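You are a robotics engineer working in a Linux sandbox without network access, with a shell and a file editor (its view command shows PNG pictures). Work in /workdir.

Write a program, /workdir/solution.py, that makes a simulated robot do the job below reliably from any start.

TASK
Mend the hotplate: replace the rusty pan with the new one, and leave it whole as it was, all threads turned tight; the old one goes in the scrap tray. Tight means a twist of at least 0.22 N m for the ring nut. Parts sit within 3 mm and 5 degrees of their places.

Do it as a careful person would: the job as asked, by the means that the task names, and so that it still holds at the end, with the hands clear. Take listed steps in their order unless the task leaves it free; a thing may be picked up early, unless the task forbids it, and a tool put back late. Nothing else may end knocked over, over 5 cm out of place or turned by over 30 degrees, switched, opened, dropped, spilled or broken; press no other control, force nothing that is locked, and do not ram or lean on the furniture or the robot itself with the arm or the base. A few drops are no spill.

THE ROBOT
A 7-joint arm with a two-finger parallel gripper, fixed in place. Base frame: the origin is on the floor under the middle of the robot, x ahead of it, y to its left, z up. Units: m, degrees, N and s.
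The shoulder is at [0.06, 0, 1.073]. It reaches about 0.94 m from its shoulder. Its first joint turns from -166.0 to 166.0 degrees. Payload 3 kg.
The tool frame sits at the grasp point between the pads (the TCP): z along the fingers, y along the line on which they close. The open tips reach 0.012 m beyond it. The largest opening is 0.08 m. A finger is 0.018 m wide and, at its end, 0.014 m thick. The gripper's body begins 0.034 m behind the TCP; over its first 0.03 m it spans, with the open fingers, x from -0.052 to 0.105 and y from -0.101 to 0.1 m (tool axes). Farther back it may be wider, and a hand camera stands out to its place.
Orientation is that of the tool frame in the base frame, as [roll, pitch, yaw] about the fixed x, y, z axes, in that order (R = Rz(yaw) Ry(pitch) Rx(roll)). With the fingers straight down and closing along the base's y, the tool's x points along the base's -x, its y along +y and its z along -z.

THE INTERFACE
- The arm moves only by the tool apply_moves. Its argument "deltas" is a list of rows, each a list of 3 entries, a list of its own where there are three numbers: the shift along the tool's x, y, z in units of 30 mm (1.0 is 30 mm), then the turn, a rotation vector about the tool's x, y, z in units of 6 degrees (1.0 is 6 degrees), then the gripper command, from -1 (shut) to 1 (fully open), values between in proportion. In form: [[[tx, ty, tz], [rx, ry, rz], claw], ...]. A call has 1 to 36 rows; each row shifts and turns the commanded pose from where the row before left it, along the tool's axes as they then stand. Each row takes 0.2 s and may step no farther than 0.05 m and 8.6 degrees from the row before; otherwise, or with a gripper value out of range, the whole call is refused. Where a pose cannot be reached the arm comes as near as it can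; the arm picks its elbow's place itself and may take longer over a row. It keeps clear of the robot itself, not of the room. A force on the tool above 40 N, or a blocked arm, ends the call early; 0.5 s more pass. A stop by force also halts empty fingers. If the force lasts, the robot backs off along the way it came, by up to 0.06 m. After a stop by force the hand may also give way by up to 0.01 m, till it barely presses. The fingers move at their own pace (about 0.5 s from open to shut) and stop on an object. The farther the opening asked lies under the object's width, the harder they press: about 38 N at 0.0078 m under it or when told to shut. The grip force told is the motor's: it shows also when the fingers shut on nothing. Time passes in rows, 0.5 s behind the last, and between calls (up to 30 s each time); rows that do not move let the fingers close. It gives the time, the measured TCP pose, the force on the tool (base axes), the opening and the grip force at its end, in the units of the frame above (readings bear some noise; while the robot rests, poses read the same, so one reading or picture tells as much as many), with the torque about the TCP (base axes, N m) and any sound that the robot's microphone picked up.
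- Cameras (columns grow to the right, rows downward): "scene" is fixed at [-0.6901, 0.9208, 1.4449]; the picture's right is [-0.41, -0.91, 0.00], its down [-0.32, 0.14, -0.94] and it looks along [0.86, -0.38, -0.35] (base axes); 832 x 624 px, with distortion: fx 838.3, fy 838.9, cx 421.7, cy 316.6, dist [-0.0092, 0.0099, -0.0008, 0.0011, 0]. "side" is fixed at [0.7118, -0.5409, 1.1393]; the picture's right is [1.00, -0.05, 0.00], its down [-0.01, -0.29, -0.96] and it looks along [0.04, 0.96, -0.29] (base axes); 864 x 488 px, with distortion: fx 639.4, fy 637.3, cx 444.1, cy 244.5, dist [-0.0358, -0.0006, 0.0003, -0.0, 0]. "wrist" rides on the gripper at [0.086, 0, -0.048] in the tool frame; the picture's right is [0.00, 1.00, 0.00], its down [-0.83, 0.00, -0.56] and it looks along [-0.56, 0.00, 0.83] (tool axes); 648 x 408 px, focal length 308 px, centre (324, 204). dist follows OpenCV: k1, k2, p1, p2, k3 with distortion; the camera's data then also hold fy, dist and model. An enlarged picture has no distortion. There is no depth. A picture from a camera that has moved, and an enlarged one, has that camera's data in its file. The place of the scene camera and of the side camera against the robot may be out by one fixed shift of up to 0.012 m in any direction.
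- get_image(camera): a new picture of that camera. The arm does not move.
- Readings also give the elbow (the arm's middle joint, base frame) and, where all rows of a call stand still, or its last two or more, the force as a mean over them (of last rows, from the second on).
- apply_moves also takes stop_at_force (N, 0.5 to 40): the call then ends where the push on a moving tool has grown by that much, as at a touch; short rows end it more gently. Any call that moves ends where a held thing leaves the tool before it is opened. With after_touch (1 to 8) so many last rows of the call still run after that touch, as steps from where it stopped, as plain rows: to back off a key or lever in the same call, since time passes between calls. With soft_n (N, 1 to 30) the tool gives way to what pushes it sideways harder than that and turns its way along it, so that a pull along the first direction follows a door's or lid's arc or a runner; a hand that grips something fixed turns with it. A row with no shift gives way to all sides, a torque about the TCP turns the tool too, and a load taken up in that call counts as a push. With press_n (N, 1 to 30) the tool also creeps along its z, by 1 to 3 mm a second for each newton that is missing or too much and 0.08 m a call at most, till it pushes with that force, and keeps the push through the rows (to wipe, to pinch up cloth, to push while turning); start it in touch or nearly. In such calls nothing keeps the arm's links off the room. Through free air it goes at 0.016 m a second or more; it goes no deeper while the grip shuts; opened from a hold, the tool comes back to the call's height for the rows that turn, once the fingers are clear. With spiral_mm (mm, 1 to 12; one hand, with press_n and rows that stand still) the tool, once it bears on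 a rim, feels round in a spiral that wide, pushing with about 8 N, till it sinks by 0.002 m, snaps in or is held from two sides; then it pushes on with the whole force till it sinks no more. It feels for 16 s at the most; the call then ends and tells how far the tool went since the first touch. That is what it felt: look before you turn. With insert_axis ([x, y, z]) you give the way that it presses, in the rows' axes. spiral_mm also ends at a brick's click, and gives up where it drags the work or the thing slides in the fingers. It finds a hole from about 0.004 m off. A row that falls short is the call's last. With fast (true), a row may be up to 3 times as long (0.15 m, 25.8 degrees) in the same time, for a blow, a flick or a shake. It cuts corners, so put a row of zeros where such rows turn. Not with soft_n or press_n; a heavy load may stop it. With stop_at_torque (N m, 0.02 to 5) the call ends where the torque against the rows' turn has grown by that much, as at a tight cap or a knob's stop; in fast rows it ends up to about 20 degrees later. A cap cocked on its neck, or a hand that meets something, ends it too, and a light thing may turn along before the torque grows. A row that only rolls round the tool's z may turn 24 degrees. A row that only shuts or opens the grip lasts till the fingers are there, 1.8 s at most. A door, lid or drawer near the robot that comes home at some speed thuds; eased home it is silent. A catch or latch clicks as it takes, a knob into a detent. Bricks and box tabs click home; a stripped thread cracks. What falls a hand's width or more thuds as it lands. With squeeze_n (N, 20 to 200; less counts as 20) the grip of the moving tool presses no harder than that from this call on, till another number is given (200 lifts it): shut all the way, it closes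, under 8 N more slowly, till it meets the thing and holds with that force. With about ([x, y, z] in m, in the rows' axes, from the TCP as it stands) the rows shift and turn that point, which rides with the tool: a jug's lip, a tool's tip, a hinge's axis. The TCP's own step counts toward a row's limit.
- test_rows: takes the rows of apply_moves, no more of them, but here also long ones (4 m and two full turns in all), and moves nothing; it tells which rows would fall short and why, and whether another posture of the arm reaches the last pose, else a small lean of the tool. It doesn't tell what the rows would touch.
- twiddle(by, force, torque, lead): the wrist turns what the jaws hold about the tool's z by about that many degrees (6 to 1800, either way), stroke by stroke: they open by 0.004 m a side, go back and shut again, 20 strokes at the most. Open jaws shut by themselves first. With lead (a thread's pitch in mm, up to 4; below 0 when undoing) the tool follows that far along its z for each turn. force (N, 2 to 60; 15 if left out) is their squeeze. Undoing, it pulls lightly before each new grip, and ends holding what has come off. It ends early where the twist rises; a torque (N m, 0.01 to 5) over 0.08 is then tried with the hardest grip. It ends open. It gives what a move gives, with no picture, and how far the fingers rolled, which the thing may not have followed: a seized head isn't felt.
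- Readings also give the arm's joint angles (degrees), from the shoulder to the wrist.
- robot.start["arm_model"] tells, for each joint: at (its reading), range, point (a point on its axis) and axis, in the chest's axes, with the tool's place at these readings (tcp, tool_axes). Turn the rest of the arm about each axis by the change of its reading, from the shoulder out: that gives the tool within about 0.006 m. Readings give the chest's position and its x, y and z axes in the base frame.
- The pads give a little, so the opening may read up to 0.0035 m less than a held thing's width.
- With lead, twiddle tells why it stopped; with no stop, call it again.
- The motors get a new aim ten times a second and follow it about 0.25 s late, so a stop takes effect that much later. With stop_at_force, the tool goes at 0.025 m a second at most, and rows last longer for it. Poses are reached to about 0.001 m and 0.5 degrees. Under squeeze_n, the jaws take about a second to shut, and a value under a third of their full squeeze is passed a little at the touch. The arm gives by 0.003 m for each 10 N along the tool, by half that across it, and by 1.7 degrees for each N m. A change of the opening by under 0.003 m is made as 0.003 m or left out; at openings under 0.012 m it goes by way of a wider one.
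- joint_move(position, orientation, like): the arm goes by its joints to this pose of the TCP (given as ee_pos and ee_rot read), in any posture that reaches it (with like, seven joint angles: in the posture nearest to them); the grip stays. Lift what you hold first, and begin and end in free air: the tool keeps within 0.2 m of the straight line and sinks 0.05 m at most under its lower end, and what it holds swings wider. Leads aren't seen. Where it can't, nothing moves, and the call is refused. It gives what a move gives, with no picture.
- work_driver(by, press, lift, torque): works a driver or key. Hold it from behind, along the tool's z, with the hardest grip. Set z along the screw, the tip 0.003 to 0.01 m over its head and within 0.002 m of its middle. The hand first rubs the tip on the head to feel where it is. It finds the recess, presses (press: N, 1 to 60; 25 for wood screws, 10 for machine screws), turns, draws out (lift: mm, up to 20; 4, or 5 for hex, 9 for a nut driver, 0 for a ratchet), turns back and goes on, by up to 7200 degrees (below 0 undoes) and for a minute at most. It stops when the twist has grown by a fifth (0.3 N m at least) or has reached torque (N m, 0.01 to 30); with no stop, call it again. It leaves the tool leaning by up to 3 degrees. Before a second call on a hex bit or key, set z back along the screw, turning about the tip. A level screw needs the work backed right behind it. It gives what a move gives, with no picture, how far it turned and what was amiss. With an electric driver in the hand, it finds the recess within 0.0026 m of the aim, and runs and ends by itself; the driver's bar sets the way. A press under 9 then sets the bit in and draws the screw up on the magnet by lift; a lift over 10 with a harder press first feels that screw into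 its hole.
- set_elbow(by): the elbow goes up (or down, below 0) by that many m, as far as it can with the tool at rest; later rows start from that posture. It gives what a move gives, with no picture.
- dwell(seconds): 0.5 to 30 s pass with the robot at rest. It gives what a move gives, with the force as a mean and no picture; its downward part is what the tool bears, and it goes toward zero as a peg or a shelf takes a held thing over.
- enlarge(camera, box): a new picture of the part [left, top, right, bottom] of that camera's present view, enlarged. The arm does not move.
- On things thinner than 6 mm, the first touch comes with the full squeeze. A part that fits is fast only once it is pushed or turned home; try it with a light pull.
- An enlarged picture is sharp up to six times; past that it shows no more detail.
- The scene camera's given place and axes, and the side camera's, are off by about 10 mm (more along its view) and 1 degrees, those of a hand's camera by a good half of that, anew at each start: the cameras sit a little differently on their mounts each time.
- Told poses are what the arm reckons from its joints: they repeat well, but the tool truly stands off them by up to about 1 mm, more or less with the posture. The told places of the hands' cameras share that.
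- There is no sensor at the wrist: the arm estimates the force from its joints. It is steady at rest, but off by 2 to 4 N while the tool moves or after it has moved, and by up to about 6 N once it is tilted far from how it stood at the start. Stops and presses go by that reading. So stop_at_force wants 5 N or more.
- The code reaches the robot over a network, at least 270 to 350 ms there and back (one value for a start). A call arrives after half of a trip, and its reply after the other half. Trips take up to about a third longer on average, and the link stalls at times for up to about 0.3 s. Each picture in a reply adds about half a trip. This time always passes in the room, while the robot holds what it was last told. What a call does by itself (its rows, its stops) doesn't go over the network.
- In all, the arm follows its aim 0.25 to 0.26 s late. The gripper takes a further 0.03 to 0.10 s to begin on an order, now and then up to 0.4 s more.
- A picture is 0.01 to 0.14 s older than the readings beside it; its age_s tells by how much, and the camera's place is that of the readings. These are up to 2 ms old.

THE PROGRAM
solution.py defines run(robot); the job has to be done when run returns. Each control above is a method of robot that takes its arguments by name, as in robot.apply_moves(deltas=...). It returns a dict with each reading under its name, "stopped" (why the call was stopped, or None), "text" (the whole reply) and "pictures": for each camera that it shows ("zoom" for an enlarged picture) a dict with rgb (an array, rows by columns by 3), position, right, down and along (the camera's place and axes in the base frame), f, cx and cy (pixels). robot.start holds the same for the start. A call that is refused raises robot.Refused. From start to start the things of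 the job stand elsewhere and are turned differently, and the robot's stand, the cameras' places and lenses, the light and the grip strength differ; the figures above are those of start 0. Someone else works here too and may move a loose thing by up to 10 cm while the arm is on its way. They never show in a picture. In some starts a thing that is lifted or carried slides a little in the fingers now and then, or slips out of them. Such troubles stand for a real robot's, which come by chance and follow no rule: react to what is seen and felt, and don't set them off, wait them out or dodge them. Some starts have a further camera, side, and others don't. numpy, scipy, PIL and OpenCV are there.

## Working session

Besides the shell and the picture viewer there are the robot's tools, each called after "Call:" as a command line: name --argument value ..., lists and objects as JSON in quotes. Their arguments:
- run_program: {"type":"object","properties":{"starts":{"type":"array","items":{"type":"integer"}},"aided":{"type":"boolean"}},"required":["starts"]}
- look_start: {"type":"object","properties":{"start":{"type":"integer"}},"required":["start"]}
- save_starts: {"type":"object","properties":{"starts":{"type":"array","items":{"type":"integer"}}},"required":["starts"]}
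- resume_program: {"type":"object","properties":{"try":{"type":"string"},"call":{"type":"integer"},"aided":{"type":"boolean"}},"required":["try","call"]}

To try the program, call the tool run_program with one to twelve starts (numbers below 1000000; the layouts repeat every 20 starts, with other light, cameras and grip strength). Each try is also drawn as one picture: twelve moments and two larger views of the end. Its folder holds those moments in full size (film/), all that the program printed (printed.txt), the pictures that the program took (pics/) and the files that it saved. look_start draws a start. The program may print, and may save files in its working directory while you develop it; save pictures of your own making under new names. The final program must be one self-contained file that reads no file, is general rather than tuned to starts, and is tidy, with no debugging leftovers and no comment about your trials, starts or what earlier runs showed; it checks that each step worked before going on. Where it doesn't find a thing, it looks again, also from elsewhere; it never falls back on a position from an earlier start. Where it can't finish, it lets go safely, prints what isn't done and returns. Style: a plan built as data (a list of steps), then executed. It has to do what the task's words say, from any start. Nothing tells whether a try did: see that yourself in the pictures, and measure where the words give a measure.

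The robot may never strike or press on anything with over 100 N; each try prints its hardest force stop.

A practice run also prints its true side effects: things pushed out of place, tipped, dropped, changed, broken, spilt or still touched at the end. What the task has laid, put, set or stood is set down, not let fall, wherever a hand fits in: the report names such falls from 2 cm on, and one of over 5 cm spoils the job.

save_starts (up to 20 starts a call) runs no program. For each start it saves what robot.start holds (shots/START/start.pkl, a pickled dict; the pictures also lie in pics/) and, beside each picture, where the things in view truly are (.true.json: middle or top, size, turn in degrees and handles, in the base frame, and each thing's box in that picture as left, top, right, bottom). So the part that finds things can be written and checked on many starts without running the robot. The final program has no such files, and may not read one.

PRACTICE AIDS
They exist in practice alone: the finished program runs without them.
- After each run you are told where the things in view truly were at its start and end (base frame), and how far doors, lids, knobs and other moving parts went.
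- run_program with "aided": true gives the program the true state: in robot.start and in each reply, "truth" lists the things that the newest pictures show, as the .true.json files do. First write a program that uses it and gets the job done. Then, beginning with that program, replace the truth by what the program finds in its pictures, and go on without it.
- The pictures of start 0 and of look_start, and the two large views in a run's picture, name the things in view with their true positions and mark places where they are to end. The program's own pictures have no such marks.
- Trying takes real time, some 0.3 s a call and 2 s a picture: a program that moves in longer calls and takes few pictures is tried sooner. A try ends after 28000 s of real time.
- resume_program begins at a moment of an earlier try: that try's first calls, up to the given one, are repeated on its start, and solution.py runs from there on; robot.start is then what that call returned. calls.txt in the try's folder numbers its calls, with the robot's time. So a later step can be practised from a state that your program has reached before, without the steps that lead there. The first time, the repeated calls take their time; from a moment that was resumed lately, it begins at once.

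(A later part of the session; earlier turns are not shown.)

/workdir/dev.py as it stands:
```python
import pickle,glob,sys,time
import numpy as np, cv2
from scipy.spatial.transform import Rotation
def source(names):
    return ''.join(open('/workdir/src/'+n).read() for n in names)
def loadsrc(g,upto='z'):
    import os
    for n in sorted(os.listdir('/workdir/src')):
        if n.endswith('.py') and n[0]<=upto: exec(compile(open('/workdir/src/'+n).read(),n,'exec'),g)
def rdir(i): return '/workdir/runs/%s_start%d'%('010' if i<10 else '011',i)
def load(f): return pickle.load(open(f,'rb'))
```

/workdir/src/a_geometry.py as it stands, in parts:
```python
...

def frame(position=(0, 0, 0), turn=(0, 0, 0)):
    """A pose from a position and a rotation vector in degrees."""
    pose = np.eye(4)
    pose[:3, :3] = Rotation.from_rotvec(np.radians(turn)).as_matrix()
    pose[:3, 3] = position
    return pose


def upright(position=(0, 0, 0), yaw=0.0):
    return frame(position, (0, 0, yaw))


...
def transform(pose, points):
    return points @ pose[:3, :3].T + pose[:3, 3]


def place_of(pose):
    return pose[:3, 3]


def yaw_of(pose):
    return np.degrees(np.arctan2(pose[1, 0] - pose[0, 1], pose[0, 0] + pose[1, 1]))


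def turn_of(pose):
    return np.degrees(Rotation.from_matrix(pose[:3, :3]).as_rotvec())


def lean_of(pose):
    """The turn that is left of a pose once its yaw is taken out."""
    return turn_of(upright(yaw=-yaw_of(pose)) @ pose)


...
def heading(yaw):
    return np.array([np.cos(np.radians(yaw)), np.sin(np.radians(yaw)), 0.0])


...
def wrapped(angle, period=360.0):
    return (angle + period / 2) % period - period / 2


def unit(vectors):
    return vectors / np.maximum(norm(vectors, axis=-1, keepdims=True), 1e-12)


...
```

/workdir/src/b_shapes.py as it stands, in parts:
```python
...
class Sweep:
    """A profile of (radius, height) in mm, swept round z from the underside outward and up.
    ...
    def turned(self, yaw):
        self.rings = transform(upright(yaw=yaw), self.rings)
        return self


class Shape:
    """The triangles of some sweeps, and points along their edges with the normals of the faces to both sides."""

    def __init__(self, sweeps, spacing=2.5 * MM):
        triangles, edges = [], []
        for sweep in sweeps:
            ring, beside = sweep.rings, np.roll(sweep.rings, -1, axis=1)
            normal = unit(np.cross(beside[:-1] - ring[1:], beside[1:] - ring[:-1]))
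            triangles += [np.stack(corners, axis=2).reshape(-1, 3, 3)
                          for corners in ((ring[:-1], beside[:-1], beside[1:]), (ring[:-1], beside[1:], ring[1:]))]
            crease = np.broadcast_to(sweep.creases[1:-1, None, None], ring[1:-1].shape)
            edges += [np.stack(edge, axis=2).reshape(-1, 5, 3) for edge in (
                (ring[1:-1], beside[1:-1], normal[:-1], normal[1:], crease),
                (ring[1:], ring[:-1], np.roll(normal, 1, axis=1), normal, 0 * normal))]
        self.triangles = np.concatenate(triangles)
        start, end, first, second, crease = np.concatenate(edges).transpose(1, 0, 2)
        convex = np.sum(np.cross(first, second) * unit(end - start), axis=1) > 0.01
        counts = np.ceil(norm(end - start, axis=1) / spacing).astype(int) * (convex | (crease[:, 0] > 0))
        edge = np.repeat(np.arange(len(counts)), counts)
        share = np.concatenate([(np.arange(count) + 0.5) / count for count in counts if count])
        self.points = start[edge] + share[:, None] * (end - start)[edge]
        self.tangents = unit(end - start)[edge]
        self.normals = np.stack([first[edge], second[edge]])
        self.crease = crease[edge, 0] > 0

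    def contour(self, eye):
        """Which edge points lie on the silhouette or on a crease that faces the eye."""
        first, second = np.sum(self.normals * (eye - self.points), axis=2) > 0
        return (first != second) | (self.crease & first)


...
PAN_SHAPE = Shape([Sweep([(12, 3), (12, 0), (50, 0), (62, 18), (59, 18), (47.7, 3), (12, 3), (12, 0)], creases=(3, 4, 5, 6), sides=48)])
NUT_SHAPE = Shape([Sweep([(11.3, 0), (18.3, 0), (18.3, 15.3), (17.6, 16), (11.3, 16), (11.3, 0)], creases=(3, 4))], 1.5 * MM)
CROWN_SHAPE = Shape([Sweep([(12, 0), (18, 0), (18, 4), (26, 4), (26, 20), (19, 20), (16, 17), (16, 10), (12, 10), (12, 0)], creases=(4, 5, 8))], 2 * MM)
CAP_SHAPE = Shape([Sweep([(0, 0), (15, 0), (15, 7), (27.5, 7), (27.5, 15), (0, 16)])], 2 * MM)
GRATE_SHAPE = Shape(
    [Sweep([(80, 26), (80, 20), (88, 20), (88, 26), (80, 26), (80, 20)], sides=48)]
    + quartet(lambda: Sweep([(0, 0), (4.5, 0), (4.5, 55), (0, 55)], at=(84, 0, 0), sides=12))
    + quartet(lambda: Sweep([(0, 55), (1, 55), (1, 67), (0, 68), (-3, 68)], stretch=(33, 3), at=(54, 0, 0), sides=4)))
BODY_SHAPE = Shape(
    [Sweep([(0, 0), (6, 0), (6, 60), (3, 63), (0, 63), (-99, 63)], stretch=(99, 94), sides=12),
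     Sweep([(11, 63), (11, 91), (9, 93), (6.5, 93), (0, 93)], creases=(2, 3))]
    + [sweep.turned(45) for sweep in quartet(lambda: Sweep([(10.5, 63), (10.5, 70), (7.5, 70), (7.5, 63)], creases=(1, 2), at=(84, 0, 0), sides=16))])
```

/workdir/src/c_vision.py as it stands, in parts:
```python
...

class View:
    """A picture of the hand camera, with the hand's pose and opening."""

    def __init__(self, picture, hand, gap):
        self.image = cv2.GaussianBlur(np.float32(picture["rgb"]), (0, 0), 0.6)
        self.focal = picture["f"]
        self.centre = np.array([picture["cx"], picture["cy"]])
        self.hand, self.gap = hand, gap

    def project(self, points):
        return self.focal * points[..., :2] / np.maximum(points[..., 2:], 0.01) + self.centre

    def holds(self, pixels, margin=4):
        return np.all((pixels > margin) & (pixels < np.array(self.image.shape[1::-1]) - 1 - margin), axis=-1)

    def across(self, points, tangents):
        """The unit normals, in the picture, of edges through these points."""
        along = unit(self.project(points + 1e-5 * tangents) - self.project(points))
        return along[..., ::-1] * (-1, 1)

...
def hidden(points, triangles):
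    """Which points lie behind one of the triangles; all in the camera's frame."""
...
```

View /tmp/a.png

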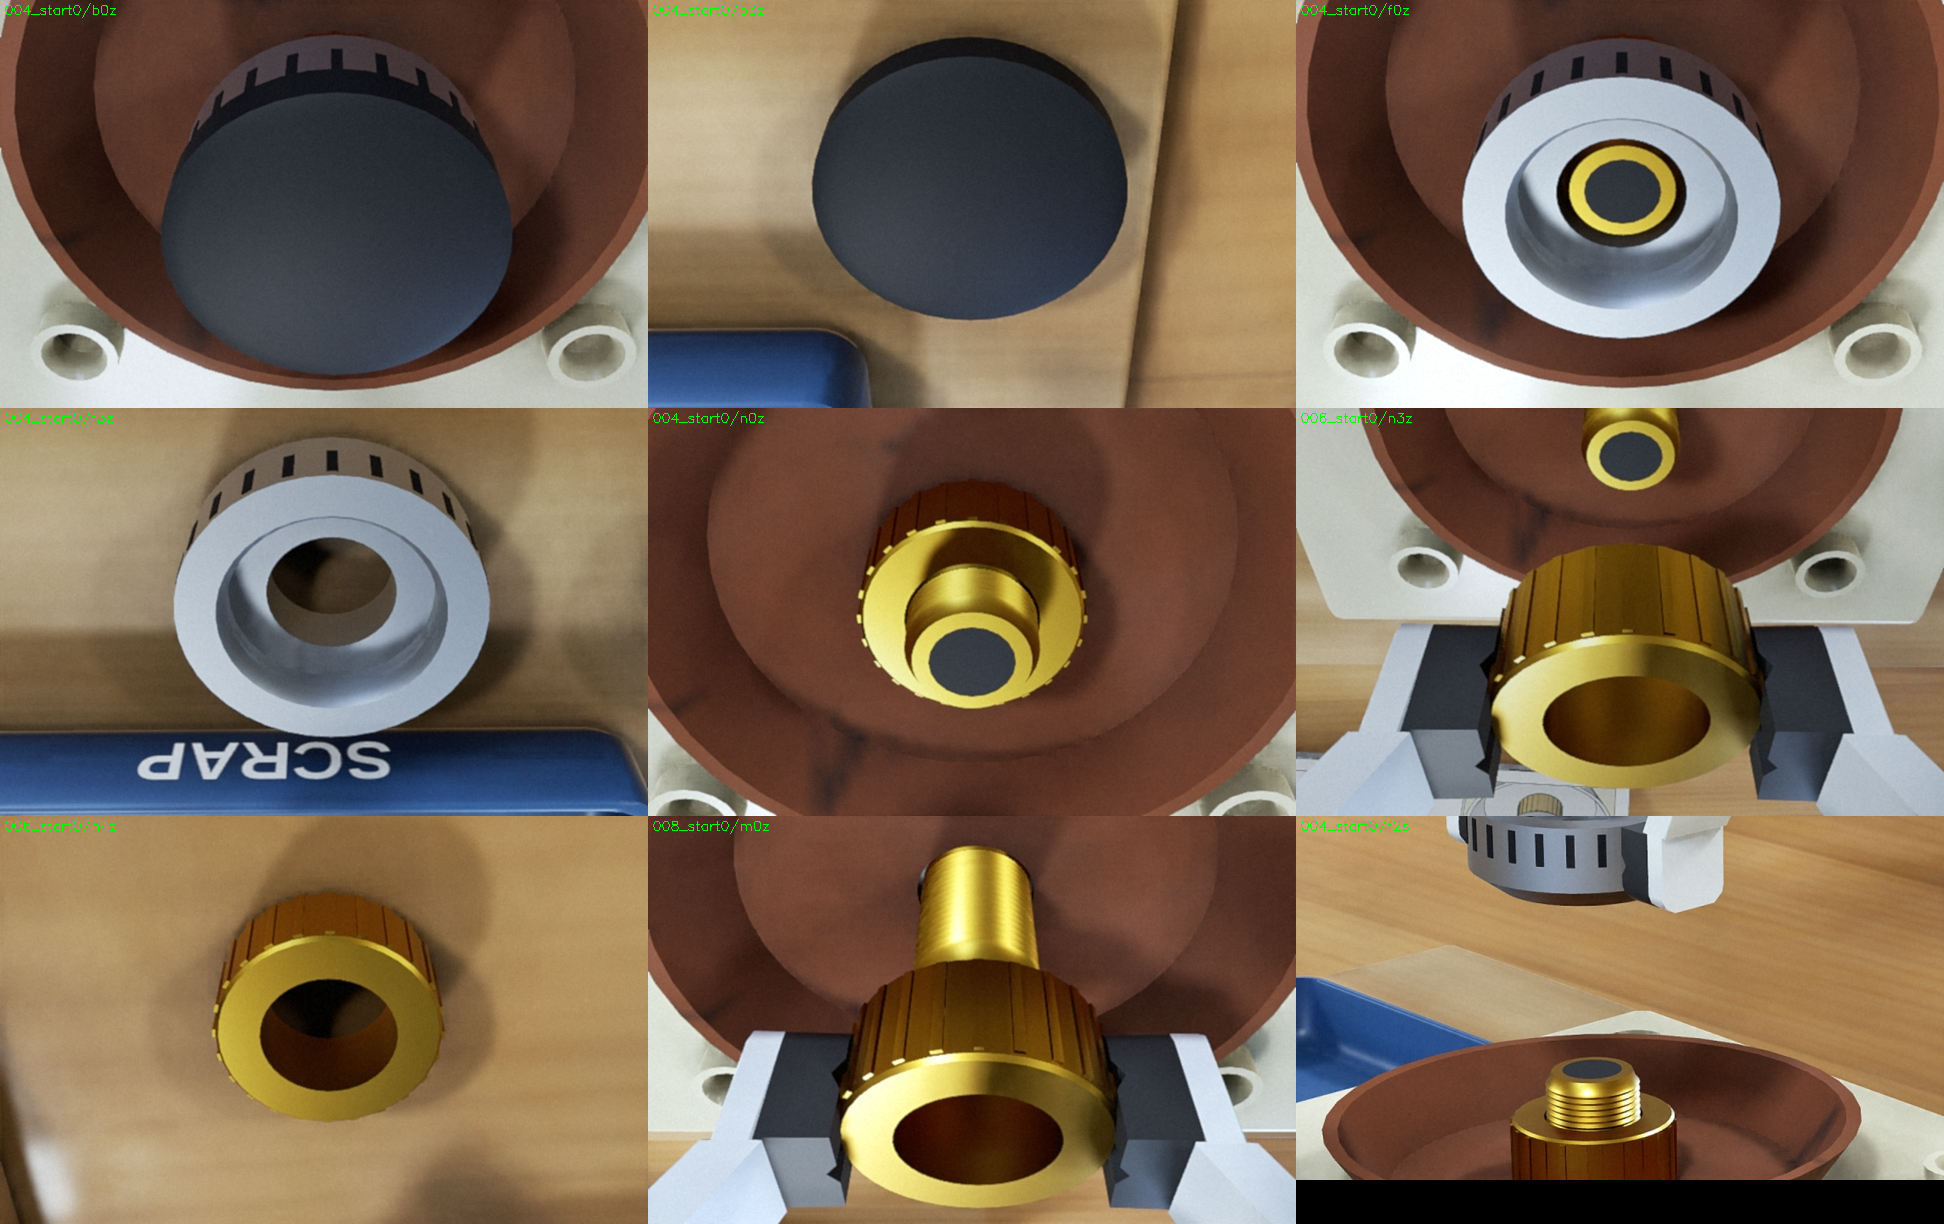

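```bash
cd /workdir/src && python - <<'EOF'
s=open('b_shapes.py').read()
s=s.replace('''    def __init__(self, sweeps, spacing=2.5 * MM):
        triangles, edges = [], []
''','''    def __init__(self, sweeps, spacing=2.5 * MM, lines=()):
        triangles, edges = [], []
''')
s=s.replace('''        self.triangles = np.concatenate(triangles)
''','''        if len(lines):
            edges = [[(MM * np.array(start), MM * np.array(end), UP, UP, np.ones(3)) for start, end in lines]]
        self.triangles = np.concatenate(triangles)
''')
s+='''FINGER_SHAPE = Shape(
    [Sweep([(-7, -11), (0, -11), (0, 8), (-7, 8)], stretch=(9, 7), at=(0, 7, 0), sides=4),
     Sweep([(-9, 8), (0, 8), (8, 34), (-9, 34)], stretch=(10, 6), at=(0, 14, 0), sides=4)], 0.5 * MM,
    lines=[line for x in (-9, 9) for line in (((x, 9, -8), (x, 9, 5)), ((x, 14, -8), (x, 14, 5)), ((x, 2, -11), (x, 13, -11)))])
'''
open('b_shapes.py','w').write(s)
s=open('c_vision.py').read()
s+='''

class Eye:
    """Finds things in views, and knows where the camera sits on the hand."""

    def __init__(self, mount):
        self.mount = mount
        self.fingers = (Thing("left finger", FINGER_SHAPE), Thing("right finger", FINGER_SHAPE))

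    def scene(self, view, things):
        """The poses of the things and the fingers in the camera's frame."""
        poses = {thing: inv(view.hand @ self.mount) @ thing.pose for thing in things}
        for finger, yaw in zip(self.fingers, (0, 180)):
            poses[finger] = inv(self.mount) @ upright(yaw=yaw) @ frame((0, view.gap / 2, 0))
        return poses

    @staticmethod
    def outline(view, thing, scene, most=400):
        """The numbers of the thing's edge points that the view shows."""
        shape, pose = thing.shape, scene[thing]
        seen = np.flatnonzero(shape.contour(place_of(inv(pose))) & view.holds(view.project(transform(pose, shape.points))))
        seen = seen[::1 + len(seen) // most]
        triangles = np.concatenate([transform(at, other.shape.triangles) for other, at in scene.items()])
        return seen[~hidden(transform(pose, shape.points[seen]), triangles)]

    def fit(self, views, things, spreads, reaches, mount_spread=FIXED):
        """Moves the things in spreads, and the mount, till their outlines lie on the edges in the views.

        A spread says how far a pose may be off, as three shifts in mm and three turns in degrees.
        Gives for each thing the share of its outline that has an edge under it.
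        """
        free = list(spreads)
        scales = np.array([*spreads.values(), mount_spread] + [VIEW_SPREAD if len(views) > 1 else FIXED] * len(views), float)
        scales = scales * np.repeat([MM, np.radians(1)], 3)
        poses, mount, hands = [thing.pose for thing in free], self.mount, [view.hand for view in views]
        unknown = np.zeros(scales.size)
        for reach in reaches:
            matches = []
            for number, view in enumerate(views):
                scene = self.scene(view, things)
                for slot, thing in enumerate(free):
                    seen = self.outline(view, thing, scene)
                    if len(seen):
                        points = transform(scene[thing], thing.shape.points[seen])
                        normals = view.across(points, thing.shape.tangents[seen] @ scene[thing][:3, :3].T)
                        offsets, strengths = view.edges(view.project(points), normals, reach)
                        matches.append((number, slot, seen, view.project(points) + offsets[:, None] * normals, normals, strengths))
            for _ in range(3):
                matrix, vector, hits = np.eye(scales.size), unknown.copy(), {thing: [] for thing in free}
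                for number, slot, seen, pixels, normals, strengths in matches:
                    view, thing = views[number], free[slot]
                    pose, local = self.scene(view, [thing])[thing], thing.shape.points[seen]
                    points = transform(pose, local)
                    errors = np.sum((view.project(points) - pixels) * normals, axis=1)
                    pull = np.column_stack([normals, -np.sum(normals * points[:, :2], axis=1) / points[:, 2]]) * view.focal / points[:, 2:]
                    slopes = np.zeros((len(seen), *scales.shape))
                    slopes[:, slot] = twist(local, pull @ pose[:3, :3])
                    slopes[:, len(free)] = -twist(points, pull)
                    if thing not in self.fingers:
                        slopes[:, len(free) + 1 + number] = -twist(transform(self.mount, points), pull @ self.mount[:3, :3].T)
                    slopes = (slopes * scales).reshape(len(seen), -1)
                    weights = np.minimum(strengths / CLEAR_EDGE, 1) ** 2 / (1 + (errors / (0.3 * reach)) ** 2) ** 2
                    matrix += slopes.T @ (slopes * weights[:, None])
                    vector += slopes.T @ (errors * weights)
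                    hits[thing] += list((abs(errors) < 0.6 * reach) & (strengths > FAINT_EDGE))
                unknown -= np.linalg.solve(matrix, vector)
                steps = [frame(step[:3], np.degrees(step[3:])) for step in unknown.reshape(-1, 6) * scales]
                for thing, pose, step in zip(free, poses, steps):
                    thing.pose = pose @ step
                self.mount = mount @ steps[len(free)]
                for view, hand, step in zip(views, hands, steps[len(free) + 1:]):
                    view.hand = hand @ step
        self.last = (matches, [v.hand for v in views], matrix, scales)
        for view, hand in zip(views, hands):
            view.hand = hand
        return {thing: sum(found) / max(len(found), 20) for thing, found in hits.items()}


def twist(points, pull):
    """How errors that grow along pull at these points grow with a small shift and turn of their frame."""
    return np.column_stack([pull, np.cross(points, pull)])
'''
s=s.replace('''class View:''','''FIXED = (0, 0, 0, 0, 0, 0)
VIEW_SPREAD = (0.3, 0.3, 0.3, 0.05, 0.05, 0.05)
CLEAR_EDGE, FAINT_EDGE = 0.6, 0.15


class Thing:
    def __init__(self, name, shape):
        self.name, self.shape, self.pose = name, shape, np.eye(4)


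class View:''')
open('c_vision.py','w').write(s)
EOF
cd /workdir; cat >> dev.py <<'EOF'
FLIP=np.diag([-1.,1,-1,1])
def handof(d):
    T=np.eye(4); T[:3,:3]=Rotation.from_euler('xyz',d['ee_rot'],degrees=True).as_matrix(); T[:3,3]=d['ee_pos']; return T@FLIP
def camof(d):
    T=np.eye(4); T[:3,:3]=np.array([d['right'],d['down'],d['along']]).T; T[:3,3]=d['position']
    u,_,v=np.linalg.svd(T[:3,:3]); T[:3,:3]=u@v; return T
NOM=np.eye(4); NOM[:3,:3]=Rotation.from_euler('xyz',[-34.25,0,90],degrees=True).as_matrix(); NOM[:3,3]=[0.086,0,-0.0475]; NOM=FLIP@NOM
def truth(i):
    T={}
    for f in glob.glob(rdir(i)+'/*.pkl'):
        for t in load(f)['truth'] or []:
            if 'centre' in t: T[t['name']]=t
    return T
def draw(g,eye,view,things,scale=2,which=None,reach=2,hand=None):
    im=cv2.resize(np.uint8(view.image[:,:,::-1].clip(0,255)),None,fx=scale,fy=scale,interpolation=cv2.INTER_CUBIC)
    keep=view.hand
    if hand is not None: view.hand=hand
    sc=eye.scene(view,things); view.hand=keep
    for t in which or sc:
        seen=eye.outline(view,t,sc)
        if not len(seen): continue
        P=g['transform'](sc[t],t.shape.points[seen]); px=view.project(P)
        n=view.across(P,t.shape.tangents[seen]@sc[t][:3,:3].T); o,s=view.edges(px,n,reach)
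        for p,oo,ss in zip(px,o,s):
            col=(0,255,0) if abs(oo)<0.3*reach and ss>0.15 else (0,255,255) if abs(oo)<0.6*reach and ss>0.15 else (0,0,255)
            cv2.circle(im,tuple(np.int32(((p+0.5)*scale-0.5)*16)),16,col,-1,cv2.LINE_AA,4)
    return im
def montage(ims,cols,out,w=None):
    h0,w0=ims[0].shape[:2]
    ims=[cv2.resize(i,(w or w0,int(h0*(w or w0)/w0)),interpolation=cv2.INTER_AREA) for i in ims]
    while len(ims)%cols: ims.append(np.zeros_like(ims[0]))
    cv2.imwrite(out,np.vstack([np.hstack(ims[i:i+cols]) for i in range(0,len(ims),cols)]))
EOF
cat > t1.py <<'EOF'
from dev import *
loadsrc(globals())
np.set_printoptions(precision=2,suppress=True,linewidth=200)
i=int(sys.argv[1])
T=truth(i); c=np.array(T['ring nut']['centre'])*[1,1,0]; yaw=T['hotplate']['yaw']
def mk(n,s,z,y): t=Thing(n,s); t.pose=upright(c+z*UP,y); return t
body=mk('body',BODY_SHAPE,.747,yaw); pan=mk('pan',PAN_SHAPE,.81,yaw); nut=mk('nut',NUT_SHAPE,.813,yaw); crown=mk('crown',CROWN_SHAPE,.829,yaw); cap=mk('cap',CAP_SHAPE,.842,yaw); grate=mk('grate',GRATE_SHAPE,.81,yaw+45)
things=[body,pan,nut,crown,cap,grate]
ds=[load(rdir(i)+'/c%d.pkl'%k) for k in range(8)]
views=[View(d,camof(d)@inv(NOM),d['gap']) for d in ds]
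eye=Eye(NOM.copy())
S=(3,3,3,0,0,2)
t=time.time()
r=eye.fit(views,things,{grate:S,pan:S,cap:S,body:S},(16,12,8,5,3,2,1.5),(6,6,6,1,1,1))
print(time.time()-t,{k.name:round(v,2) for k,v in r.items()})
d=inv(NOM)@eye.mount; print(1000*place_of(d),turn_of(d))
for t in (grate,pan,cap,body): print(t.name,1000*(place_of(t.pose)-c),yaw_of(t.pose))
for v,h in zip(views,eye.last[1]): d=inv(v.hand)@h; print(1000*place_of(d),turn_of(d))
montage([draw(globals(),eye,views[k],things,hand=eye.last[1][k]) for k in (1,2,6,7)],2,'/tmp/a.png',960)
EOF
python t1.py 0
```

```text
0.5443971157073975 {'grate': 0.0, 'pan': np.float64(0.81), 'cap': 0.0, 'body': np.float64(0.38)}
[-1.69  0.13  6.2 ] [-0.09  0.18 -0.19]
grate [  0.   0. 810.] -4.0
pan [ -0.69  -1.58 808.65] -51.225919980312895
cap [  0.   0. 842.] -49.00000000000001
body [ -1.74  -1.   753.12] -48.92976235388777
[-0.01 -0.05 -0.05] [-0.  0. -0.]
[-0.1   0.02 -0.1 ] [ 0.    0.01 -0.  ]
[-0.05  0.02  0.08] [ 0. -0. -0.]
[-0.02  0.13  0.09] [ 0.01 -0.    0.  ]
[-0.07 -0.05 -0.04] [-0.  0.  0.]
[ 0.08  0.1  -0.13] [ 0.01 -0.    0.  ]
[-0.02 -0.09  0.02] [-0.01 -0.   -0.  ]
[ 0.2  -0.09  0.13] [-0.01 -0.01  0.  ]
```

View /tmp/a.png

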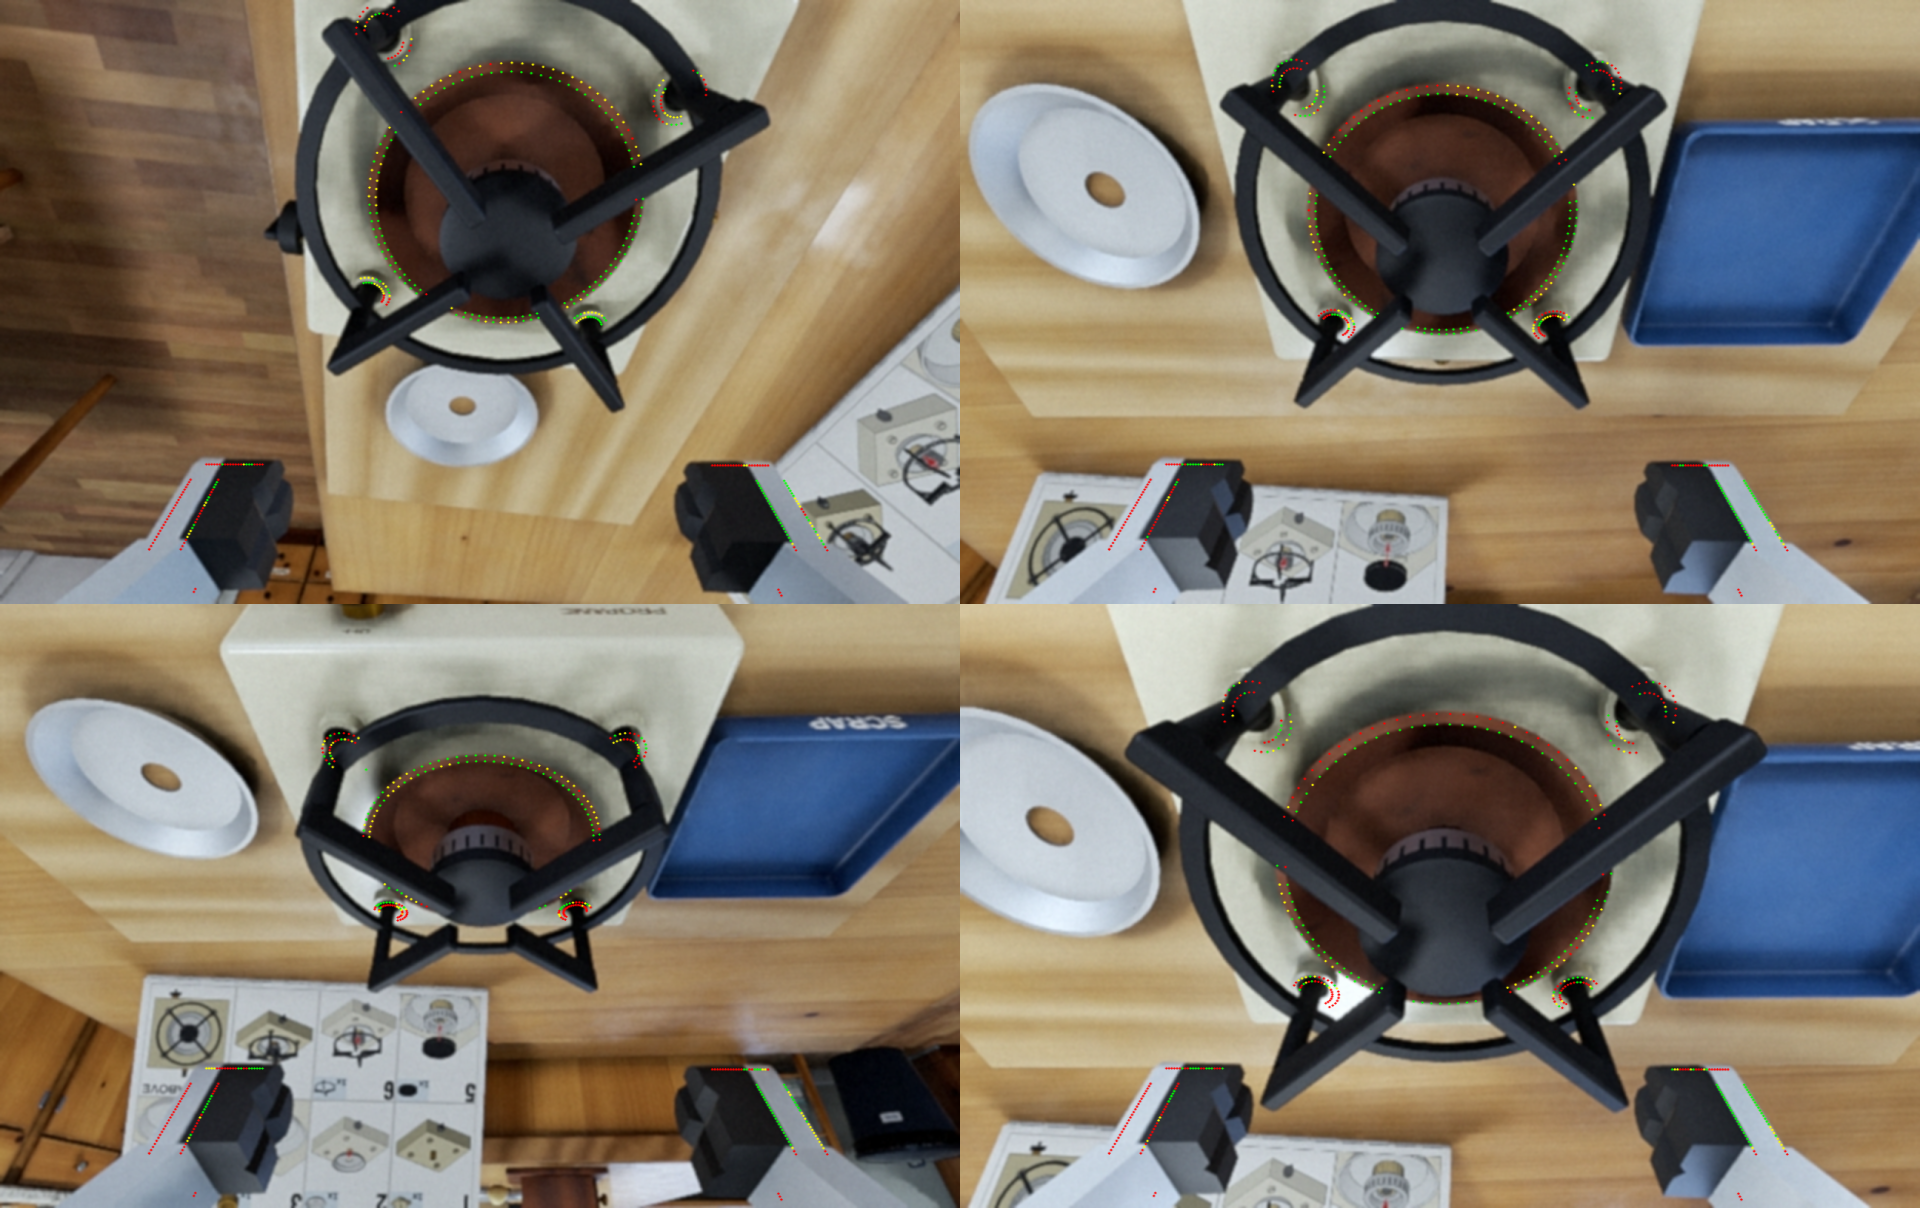

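```bash
cd /workdir/src && cat > b_shapes.py <<'EOF'
# ------------------------------------------------------------------------------------------ shapes

class Sweep:
    """A profile of (radius, height) in mm, from the underside outward and up, swept round z.

    A hollow profile is a closed loop; another one is shut at both ends. stretch draws the circles out
    to rounded rectangles. creases are the numbers of the profile's points that show as lines.
    """

    def __init__(self, profile, creases=(), hollow=False, stretch=(0, 0), at=(0, 0, 0), yaw=0, sides=32):
        angle = (np.arange(sides) + 0.5) * 2 * np.pi / sides
        spokes = np.stack([np.cos(angle), np.sin(angle), 0 * angle], axis=1) / np.cos(np.pi / sides / 1.2)
        rings = [np.sign(spokes) * (*stretch, 0) + radius * spokes + height * UP for radius, height in profile]
        ends = (rings[-1], rings[0]) if hollow else (rings[0] * UP, rings[-1] * UP)
        self.rings = transform(upright(yaw=yaw), MM * (np.array([ends[0], *rings, ends[1]]) + at))
        self.creases = np.isin(np.arange(len(profile)), creases)


class Shape:
    """The triangles of some sweeps, and points along their edges with the normals of the faces to both sides.

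    lines, in mm, stand in for the edges where only these are well defined.
    """

    def __init__(self, sweeps, spacing=2.5 * MM, lines=()):
        triangles, edges = [], []
        for sweep in sweeps:
            ring, beside = sweep.rings, np.roll(sweep.rings, -1, axis=1)
            normal = unit(np.cross(beside[:-1] - ring[1:], beside[1:] - ring[:-1]))
            triangles += [np.stack(corners, axis=2).reshape(-1, 3, 3)
                          for corners in ((ring[:-1], beside[:-1], beside[1:]), (ring[:-1], beside[1:], ring[1:]))]
            crease = np.broadcast_to(sweep.creases[:, None, None], ring[1:-1].shape)
            edges += [np.stack(edge, axis=2).reshape(-1, 5, 3) for edge in (
                (ring[1:-1], beside[1:-1], normal[:-1], normal[1:], crease),
                (ring[2:], ring[1:-1], np.roll(normal[1:], 1, axis=1), normal[1:], 0 * normal[1:]))]
        if lines:
            edges = [[(MM * np.array(start), MM * np.array(end), UP, UP, np.ones(3)) for start, end in lines]]
        self.triangles = np.concatenate(triangles)
        start, end, first, second, crease = np.concatenate(edges).transpose(1, 0, 2)
        convex = np.sum(np.cross(second, first) * unit(end - start), axis=1) > 0.01
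        counts = np.ceil(norm(end - start, axis=1) / spacing).astype(int) * (convex | (crease[:, 0] > 0))
        edge = np.repeat(np.arange(len(counts)), counts)
        share = np.concatenate([(np.arange(count) + 0.5) / count for count in counts if count])
        self.points = start[edge] + share[:, None] * (end - start)[edge]
        self.tangents = unit(end - start)[edge]
        self.normals = np.stack([first[edge], second[edge]])
        self.crease = crease[edge, 0] > 0

    def contour(self, eye):
        """Which edge points lie on the silhouette or on a crease that faces the eye."""
        first, second = np.sum(self.normals * (eye - self.points), axis=2) > 0
        return (first != second) | (self.crease & first)


QUARTERS = (0, 90, 180, 270)
PAN_SHAPE = Shape([Sweep([(12, 0), (50, 0), (62, 18), (59, 18), (47.7, 3), (12, 3)], (2, 3, 4, 5), True, sides=48)])
NUT_SHAPE = Shape([Sweep([(11.3, 0), (18.3, 0), (18.3, 15.3), (17.6, 16), (11.3, 16)], (3, 4), True)], 1.5 * MM)
CROWN_SHAPE = Shape([Sweep([(12, 0), (18, 0), (18, 4), (26, 4), (26, 20), (19, 20), (16, 17), (16, 10), (12, 10)], (4, 5, 8), True)], 2 * MM)
CAP_SHAPE = Shape([Sweep([(15, 0), (15, 7), (27.5, 7), (27.5, 15), (10, 16)], (3,))], 2 * MM)
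GRATE_SHAPE = Shape(
    [Sweep([(80, 20), (88, 20), (88, 26), (80, 26)], (), True, sides=48)]
    + [Sweep([(4.5, 0), (4.5, 55)], at=(84, 0, 0), yaw=yaw, sides=12) for yaw in QUARTERS]
    + [Sweep([(0, 55), (0, 68)], stretch=(34, 4), at=(54, 0, 0), yaw=yaw, sides=4) for yaw in QUARTERS])
BODY_SHAPE = Shape(
    [Sweep([(6, 0), (6, 60), (3, 63)], stretch=(99, 94), sides=12),
     Sweep([(11, 63), (11, 91), (9, 93), (6.5, 93)], (2, 3))]
    + [Sweep([(7.5, 63), (10.5, 63), (10.5, 70), (7.5, 70)], (2, 3), True, at=(84, 0, 0), yaw=yaw + 45, sides=16) for yaw in QUARTERS])
FINGER_SHAPE = Shape(
    [Sweep([(0, -11), (0, 8)], stretch=(9, 7), at=(0, 7, 0), sides=4),
     Sweep([(0, 8), (8, 34)], stretch=(10, 6), at=(0, 14, 0), sides=4)], 0.5 * MM,
    [line for x in (-9, 9) for line in (((x, 9, -8), (x, 9, 5)), ((x, 14, -8), (x, 14, 5)), ((x, 2, -11), (x, 13, -11)))])
EOF
cd /workdir; python t1.py 0
```

```text
0.9483036994934082 {'grate': np.float64(0.3), 'pan': np.float64(0.8), 'cap': np.float64(0.88), 'body': np.float64(0.47)}
[-1.03  3.81  6.25] [ 0.76 -0.04  0.07]
grate [ -0.36  -1.09 809.96] -3.924210335988223
pan [ -0.69  -1.49 808.95] -50.42044621806807
cap [ -0.77  -1.66 842.01] -48.48507074178382
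body [ -0.51  -0.63 745.05] -48.80080210998408
[0.28 0.09 0.11] [ 0.   -0.03  0.01]
[-0.12  0.06 -0.08] [0.   0.01 0.01]
[-0.07  0.04 -0.01] [ 0.    0.01 -0.  ]
[0.08 0.17 0.08] [ 0.01 -0.   -0.  ]
[-0.01 -0.02 -0.19] [-0.01  0.01  0.  ]
[-0.06 -0.05 -0.08] [-0.  0.  0.]
[ 0.06 -0.2   0.15] [-0.01 -0.    0.  ]
[-0.13 -0.1   0.01] [ 0.    0.01 -0.01]
```

View /tmp/a.png

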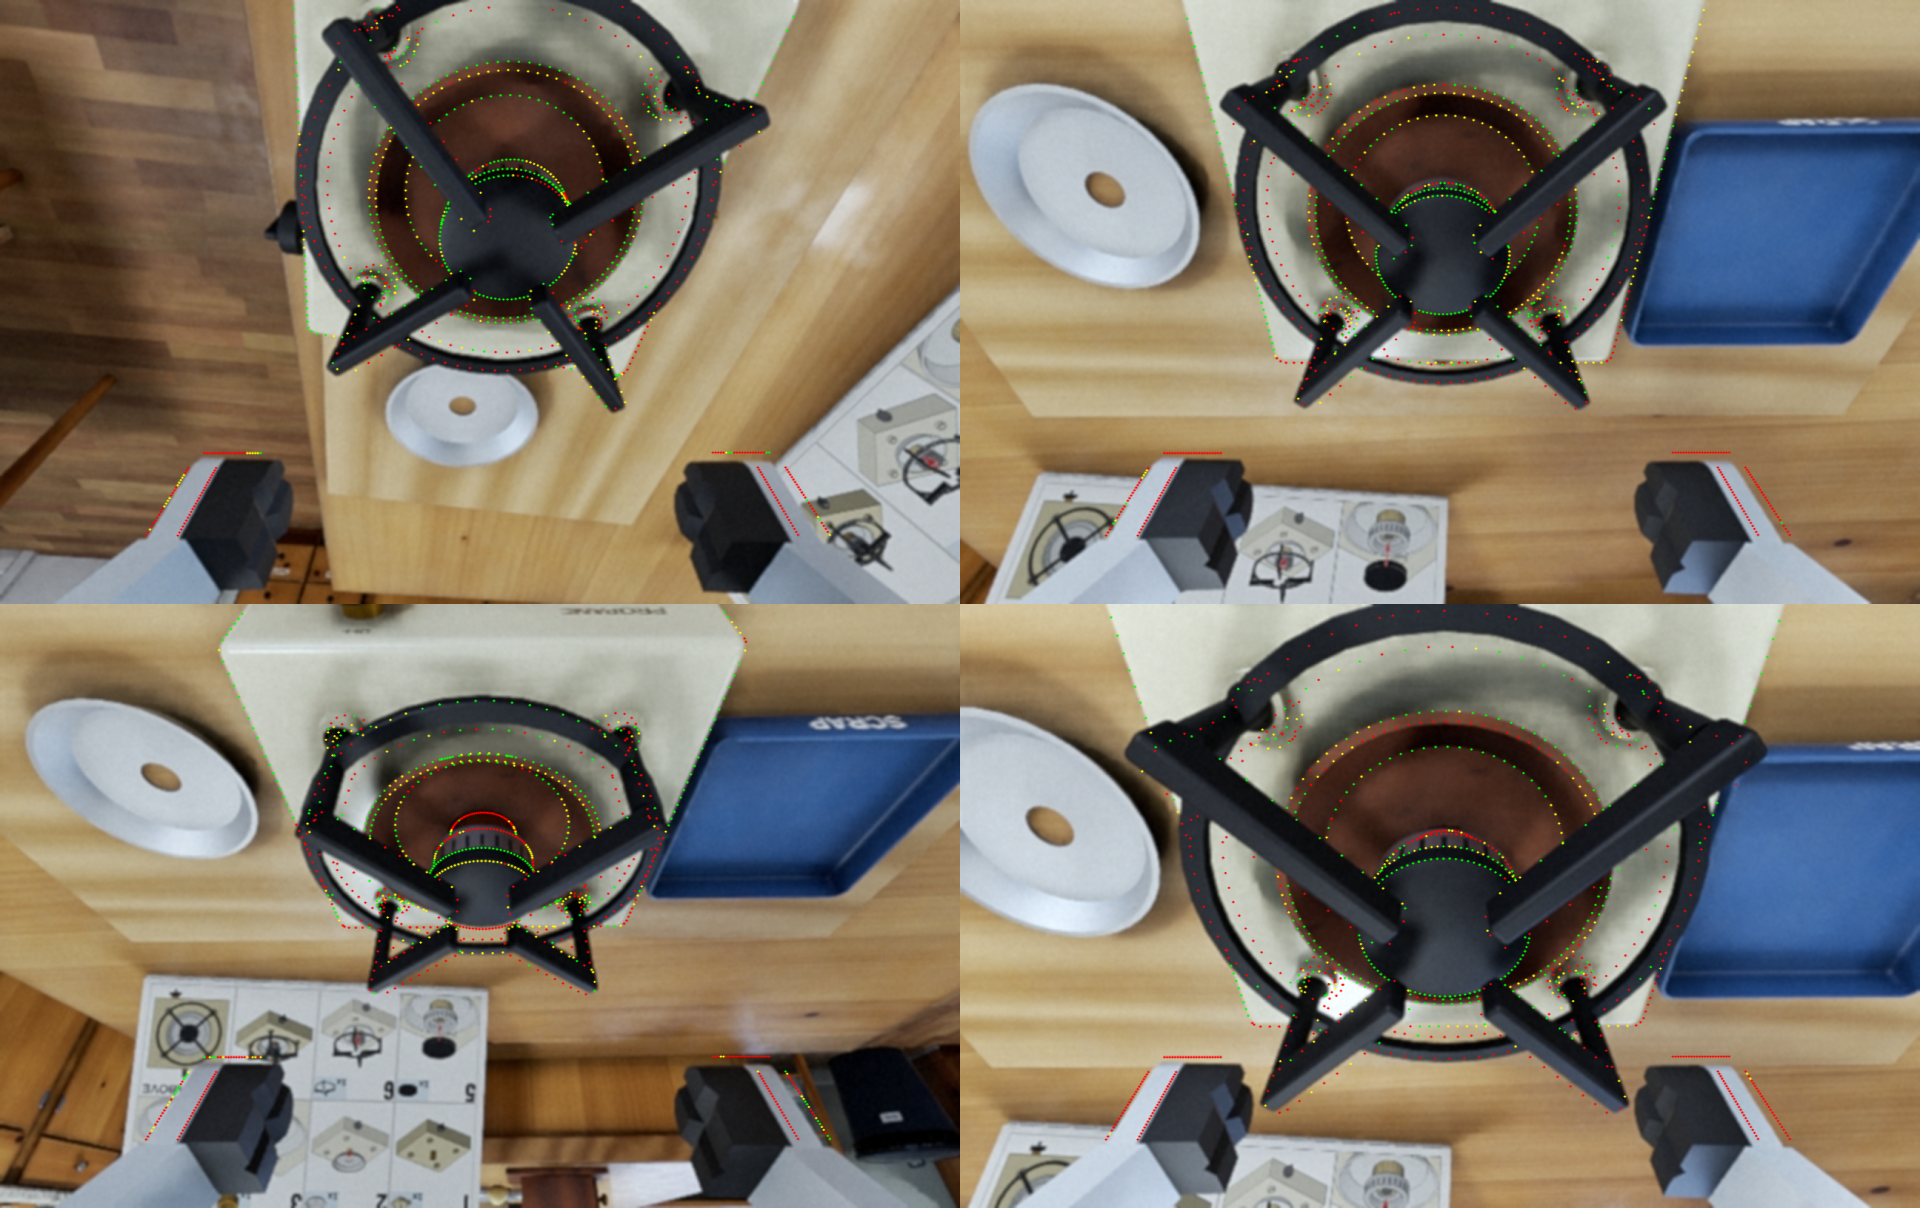

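```bash
cd /workdir/src && cat > d_arm.py <<'EOF'


# ------------------------------------------------------------------------------------------ arm

FLIP = np.diag([-1.0, 1.0, -1.0, 1.0])
FULL_OPENING = 0.08
WRIST_HEIGHT, WRIST_OFFSET, ARM_LENGTH = 0.207, 0.088, 0.7175
ROLL_MIDDLE, ROLL_PLAY = 45.0, 145.0
TOUCH_N, BUMP_N = 6, 12


class Trouble(Exception):
    """A step went wrong; it may be tried again."""


class Arm:
    """Moves the hand along straight lines, always from where it is measured to be."""

    def __init__(self, robot):
        self.robot = robot
        self.shoulder = np.add(robot.start["chest position"], robot.start["arm_model"]["point"][1])
        self.note(robot.start)
        self.claw = 1.0

    def note(self, reading):
        tool = frame(reading["ee_pos"])
        tool[:3, :3] = Rotation.from_euler("xyz", reading["ee_rot"], degrees=True).as_matrix()
        self.hand, self.gap, self.joints = tool @ FLIP, reading["finger_gap"], reading["joint angles"]
        return reading

    def bearing(self, pose):
        return bearing(place_of(pose) - self.shoulder)

    def roll(self, pose):
        """The hand's yaw against the arm's bearing, counted the way that the last joint can give it."""
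        return wrapped(yaw_of(pose) - self.bearing(pose) - ROLL_MIDDLE) + ROLL_MIDDLE

    def slack(self, pose):
        """How much farther the arm could stretch with the hand at this pose."""
        wrist = transform(inv(pose), self.shoulder) - WRIST_HEIGHT * UP
        return ARM_LENGTH - np.hypot(norm(wrist[:2]) - WRIST_OFFSET, wrist[2])

    def reaches(self, pose):
        return self.slack(pose) > 0 and abs(self.roll(pose) - ROLL_MIDDLE) < ROLL_PLAY

    def drawn_in(self, pose, slack=0.0):
        """The pose, drawn toward the shoulder as far as is needed to reach it."""
        while self.slack(pose) < slack:
            pose = frame(-MM * heading(self.bearing(pose))) @ pose
        return pose

    def move(self, goal, stride=0.03, guard=None):
        """Goes to the goal with a gentle start and end, or till the tool meets a force of guard. Tells if it got there."""
        start = self.hand
        by_joints = self.joints[0] + self.joints[2] - self.joints[6]
        begin, end = (np.array([*place_of(pose), yaw, *lean_of(pose)]) for pose, yaw in (
            (start, by_joints + wrapped(yaw_of(start) - by_joints)), (goal, self.bearing(goal) + self.roll(goal))))
        change = end - begin
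        count = max(norm(change[:3]) / stride, (abs(change[3]) + norm(change[4:])) / 5)
        shares = np.linspace(0, 1, int(count) + 2)
        if guard is None:
            shares = (1 - np.cos(np.pi * shares)) / 2
        poses = [upright(at[:3], at[3]) @ frame(turn=at[4:]) @ FLIP for at in begin + shares[:, None] * change]
        steps = [inv(before) @ after for before, after in zip(poses, poses[1:])]
        rows = [[list(place_of(step) / 0.03), list(turn_of(step) / 6), self.claw] for step in steps]
        limit = {} if guard is None else {"stop_at_force": guard}
        for first in range(0, len(rows), 36):
            if self.note(self.robot.apply_moves(deltas=rows[first:first + 36], **limit))["stopped"]:
                return False
        return True

    def go(self, goal, stride=0.03):
        """A move through free air."""
        for _ in range(3):
            if not self.move(goal, stride):
                raise Trouble("the arm was stopped on its way")
            if norm(place_of(self.hand) - place_of(goal)) < 6 * MM:
                return
        raise Trouble("the arm did not get where it was sent")

    def open_to(self, gap):
        self.claw = float(np.clip(2 * gap / FULL_OPENING - 1, -1, 1))
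        self.note(self.robot.apply_moves(deltas=[[[0, 0, 0], [0, 0, 0], self.claw]]))

    def rest(self):
        self.note(self.robot.dwell(seconds=0.5))

    def twiddle(self, **how):
        reading = self.note(self.robot.twiddle(**how))
        self.claw = -1.0 if reading["finger_force"] > 5 else 2 * self.gap / FULL_OPENING - 1
        return reading
EOF
cd /workdir; grep -h -A25 -i "twiddle" runs/006_start0/printed.txt | head -60; grep -n "twiddle" runs/008_start0/solution.py; sed -n 1,40p runs/008_start0/printed.txt | cut -c1-260
```

```text
65:        a.last=robot.twiddle(by=720,lead=1.5,torque=0.35,force=30); a.show('tw'); a.sync(); print(a.last['joint angles'], {k:v for k,v in a.last.items() if k not in ('text','pictures')})
go 205.2 [0.3244, 0.5657, 0.9193] [-179.7, 0.1, -139.0] F [0.4, 0.4, 1.2] M [0.06, 0.01, -0.07] gap 0.0551 0.0 None
go 206.9 [0.3242, 0.5653, 0.7698] [-180.0, 0.1, -138.9] F [-0.1, 0.2, 0.9] M [0.01, -0.14, -0.17] gap 0.0551 0.0 None
go 208.6 [0.3234, 0.5657, 0.7494] [-179.9, 0.1, -138.8] F [-0.2, 0.0, 1.0] M [0.04, -0.07, -0.01] gap 0.0551 0.1 None
grip 209.9 [0.3238, 0.5664, 0.7492] [-179.9, 0.1, -139.2] F [-0.6, -0.3, 0.0] M [0.11, -0.18, -0.16] gap 0.0363 37.9 None
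     | mean force: [-0.6, -0.31, 0.35]
go 211.6 [0.3236, 0.565, 0.8993] [-179.9, 0.0, -139.3] F [0.1, 0.3, -1.1] M [-0.15, 0.01, -0.21] gap 0.0363 38.0 None
go 214.7 [0.6691, 0.3117, 0.8994] [179.9, 0.0, -139.2] F [1.0, -0.1, -0.5] M [0.18, 0.28, -0.17] gap 0.0363 37.7 None
go 215.9 [0.6691, 0.3121, 0.862] [180.0, 0.1, -139.2] F [-0.1, -1.7, -0.1] M [0.31, -0.15, -0.04] gap 0.0363 37.6 None
   truth {'name': 'ring nut', 'centre': [0.67, 0.311, 0.856], 'size': [0.037, 0.037, 0.016], 'yaw': 131.0, 'tilt': 0, 'foot_top_z': [0.848, 0.864]}
go 221.4 [0.6687, 0.3115, 0.8318] [-179.9, 0.1, -139.2] F [-1.0, -0.2, -1.1] M [0.03, -0.14, -0.05] gap 0.0363 37.6 stopped in row 17: the force on the tool changed by as much as was asked; the commanded pose now lies on the row's line, as far along as the too
     | stopped in row 17: the force on the tool changed by as much as was asked; the commanded pose now lies on the row's line, as far along as the tool got
   truth {'name': 'ring nut', 'centre': [0.669, 0.311, 0.825], 'size': [0.037, 0.037, 0.016], 'yaw': 131.0, 'tilt': 0, 'foot_top_z': [0.817, 0.833]}
dw 223.8 [0.6687, 0.3115, 0.8318] [-179.9, 0.1, -139.2] F [-0.9, 0.0, -0.9] M [0.03, -0.14, -0.05] gap 0.0363 38.3 None
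     | mean force: [-0.83, -0.03, -0.92]
tw 275.7 [0.6677, 0.3111, 0.8293] [-179.3, 0.1, -139.8] F [-0.5, 0.9, 0.8] M [-0.11, -0.08, -0.1] gap 0.0555 0.1 None
     | mean force: [-0.15, 0.94, 1.05]
     | fingers rolled: 720.0
     | strokes: 6
[18.6, 41.5, 9.9, 95.3, -10.3, 43.8, -6.8] {'stopped': None, 'time_s': 275.7, 'ee_pos': [0.6677, 0.3111, 0.8293], 'ee_rot': [-179.3, 0.1, -139.8], 'ft_force': [-0.5, 0.9, 0.8], 'mean force': [-0.15, 0.94, 1.05], 'moment': [-0.11, -0.08, -0.1], 'finger_gap': 0.
   truth {'name': 'ring nut', 'centre': [0.669, 0.311, 0.822], 'size': [0.037, 0.037, 0.016], 'yaw': 130.0, 'tilt': 0, 'foot_top_z': [0.814, 0.83]}
tw 315.4 [0.6679, 0.3111, 0.8278] [180.0, -0.5, -103.1] F [0.5, -0.8, 0.0] M [0.24, -0.03, -0.09] gap 0.0555 0.0 the twist at the wrist rose to the torque asked for
     | mean force: [0.55, -0.74, -0.01]
     | fingers rolled: 374.0
     | strokes: 5
     | stopped: the twist at the wrist rose to the torque asked for
[12.7, 42.9, 16.7, 94.4, -16.6, 45.5, -40.0] {'stopped': 'the twist at the wrist rose to the torque asked for', 'time_s': 315.4, 'ee_pos': [0.6679, 0.3111, 0.8278], 'ee_rot': [180.0, -0.5, -103.1], 'ft_force': [0.5, -0.8, 0.0], 'mean force': [0.55, -0.74, -0.0
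   truth {'name': 'ring nut', 'centre': [0.669, 0.311, 0.821], 'size': [0.037, 0.037, 0.016], 'yaw': 107.0, 'tilt': 0, 'foot_top_z': [0.813, 0.829]}
```

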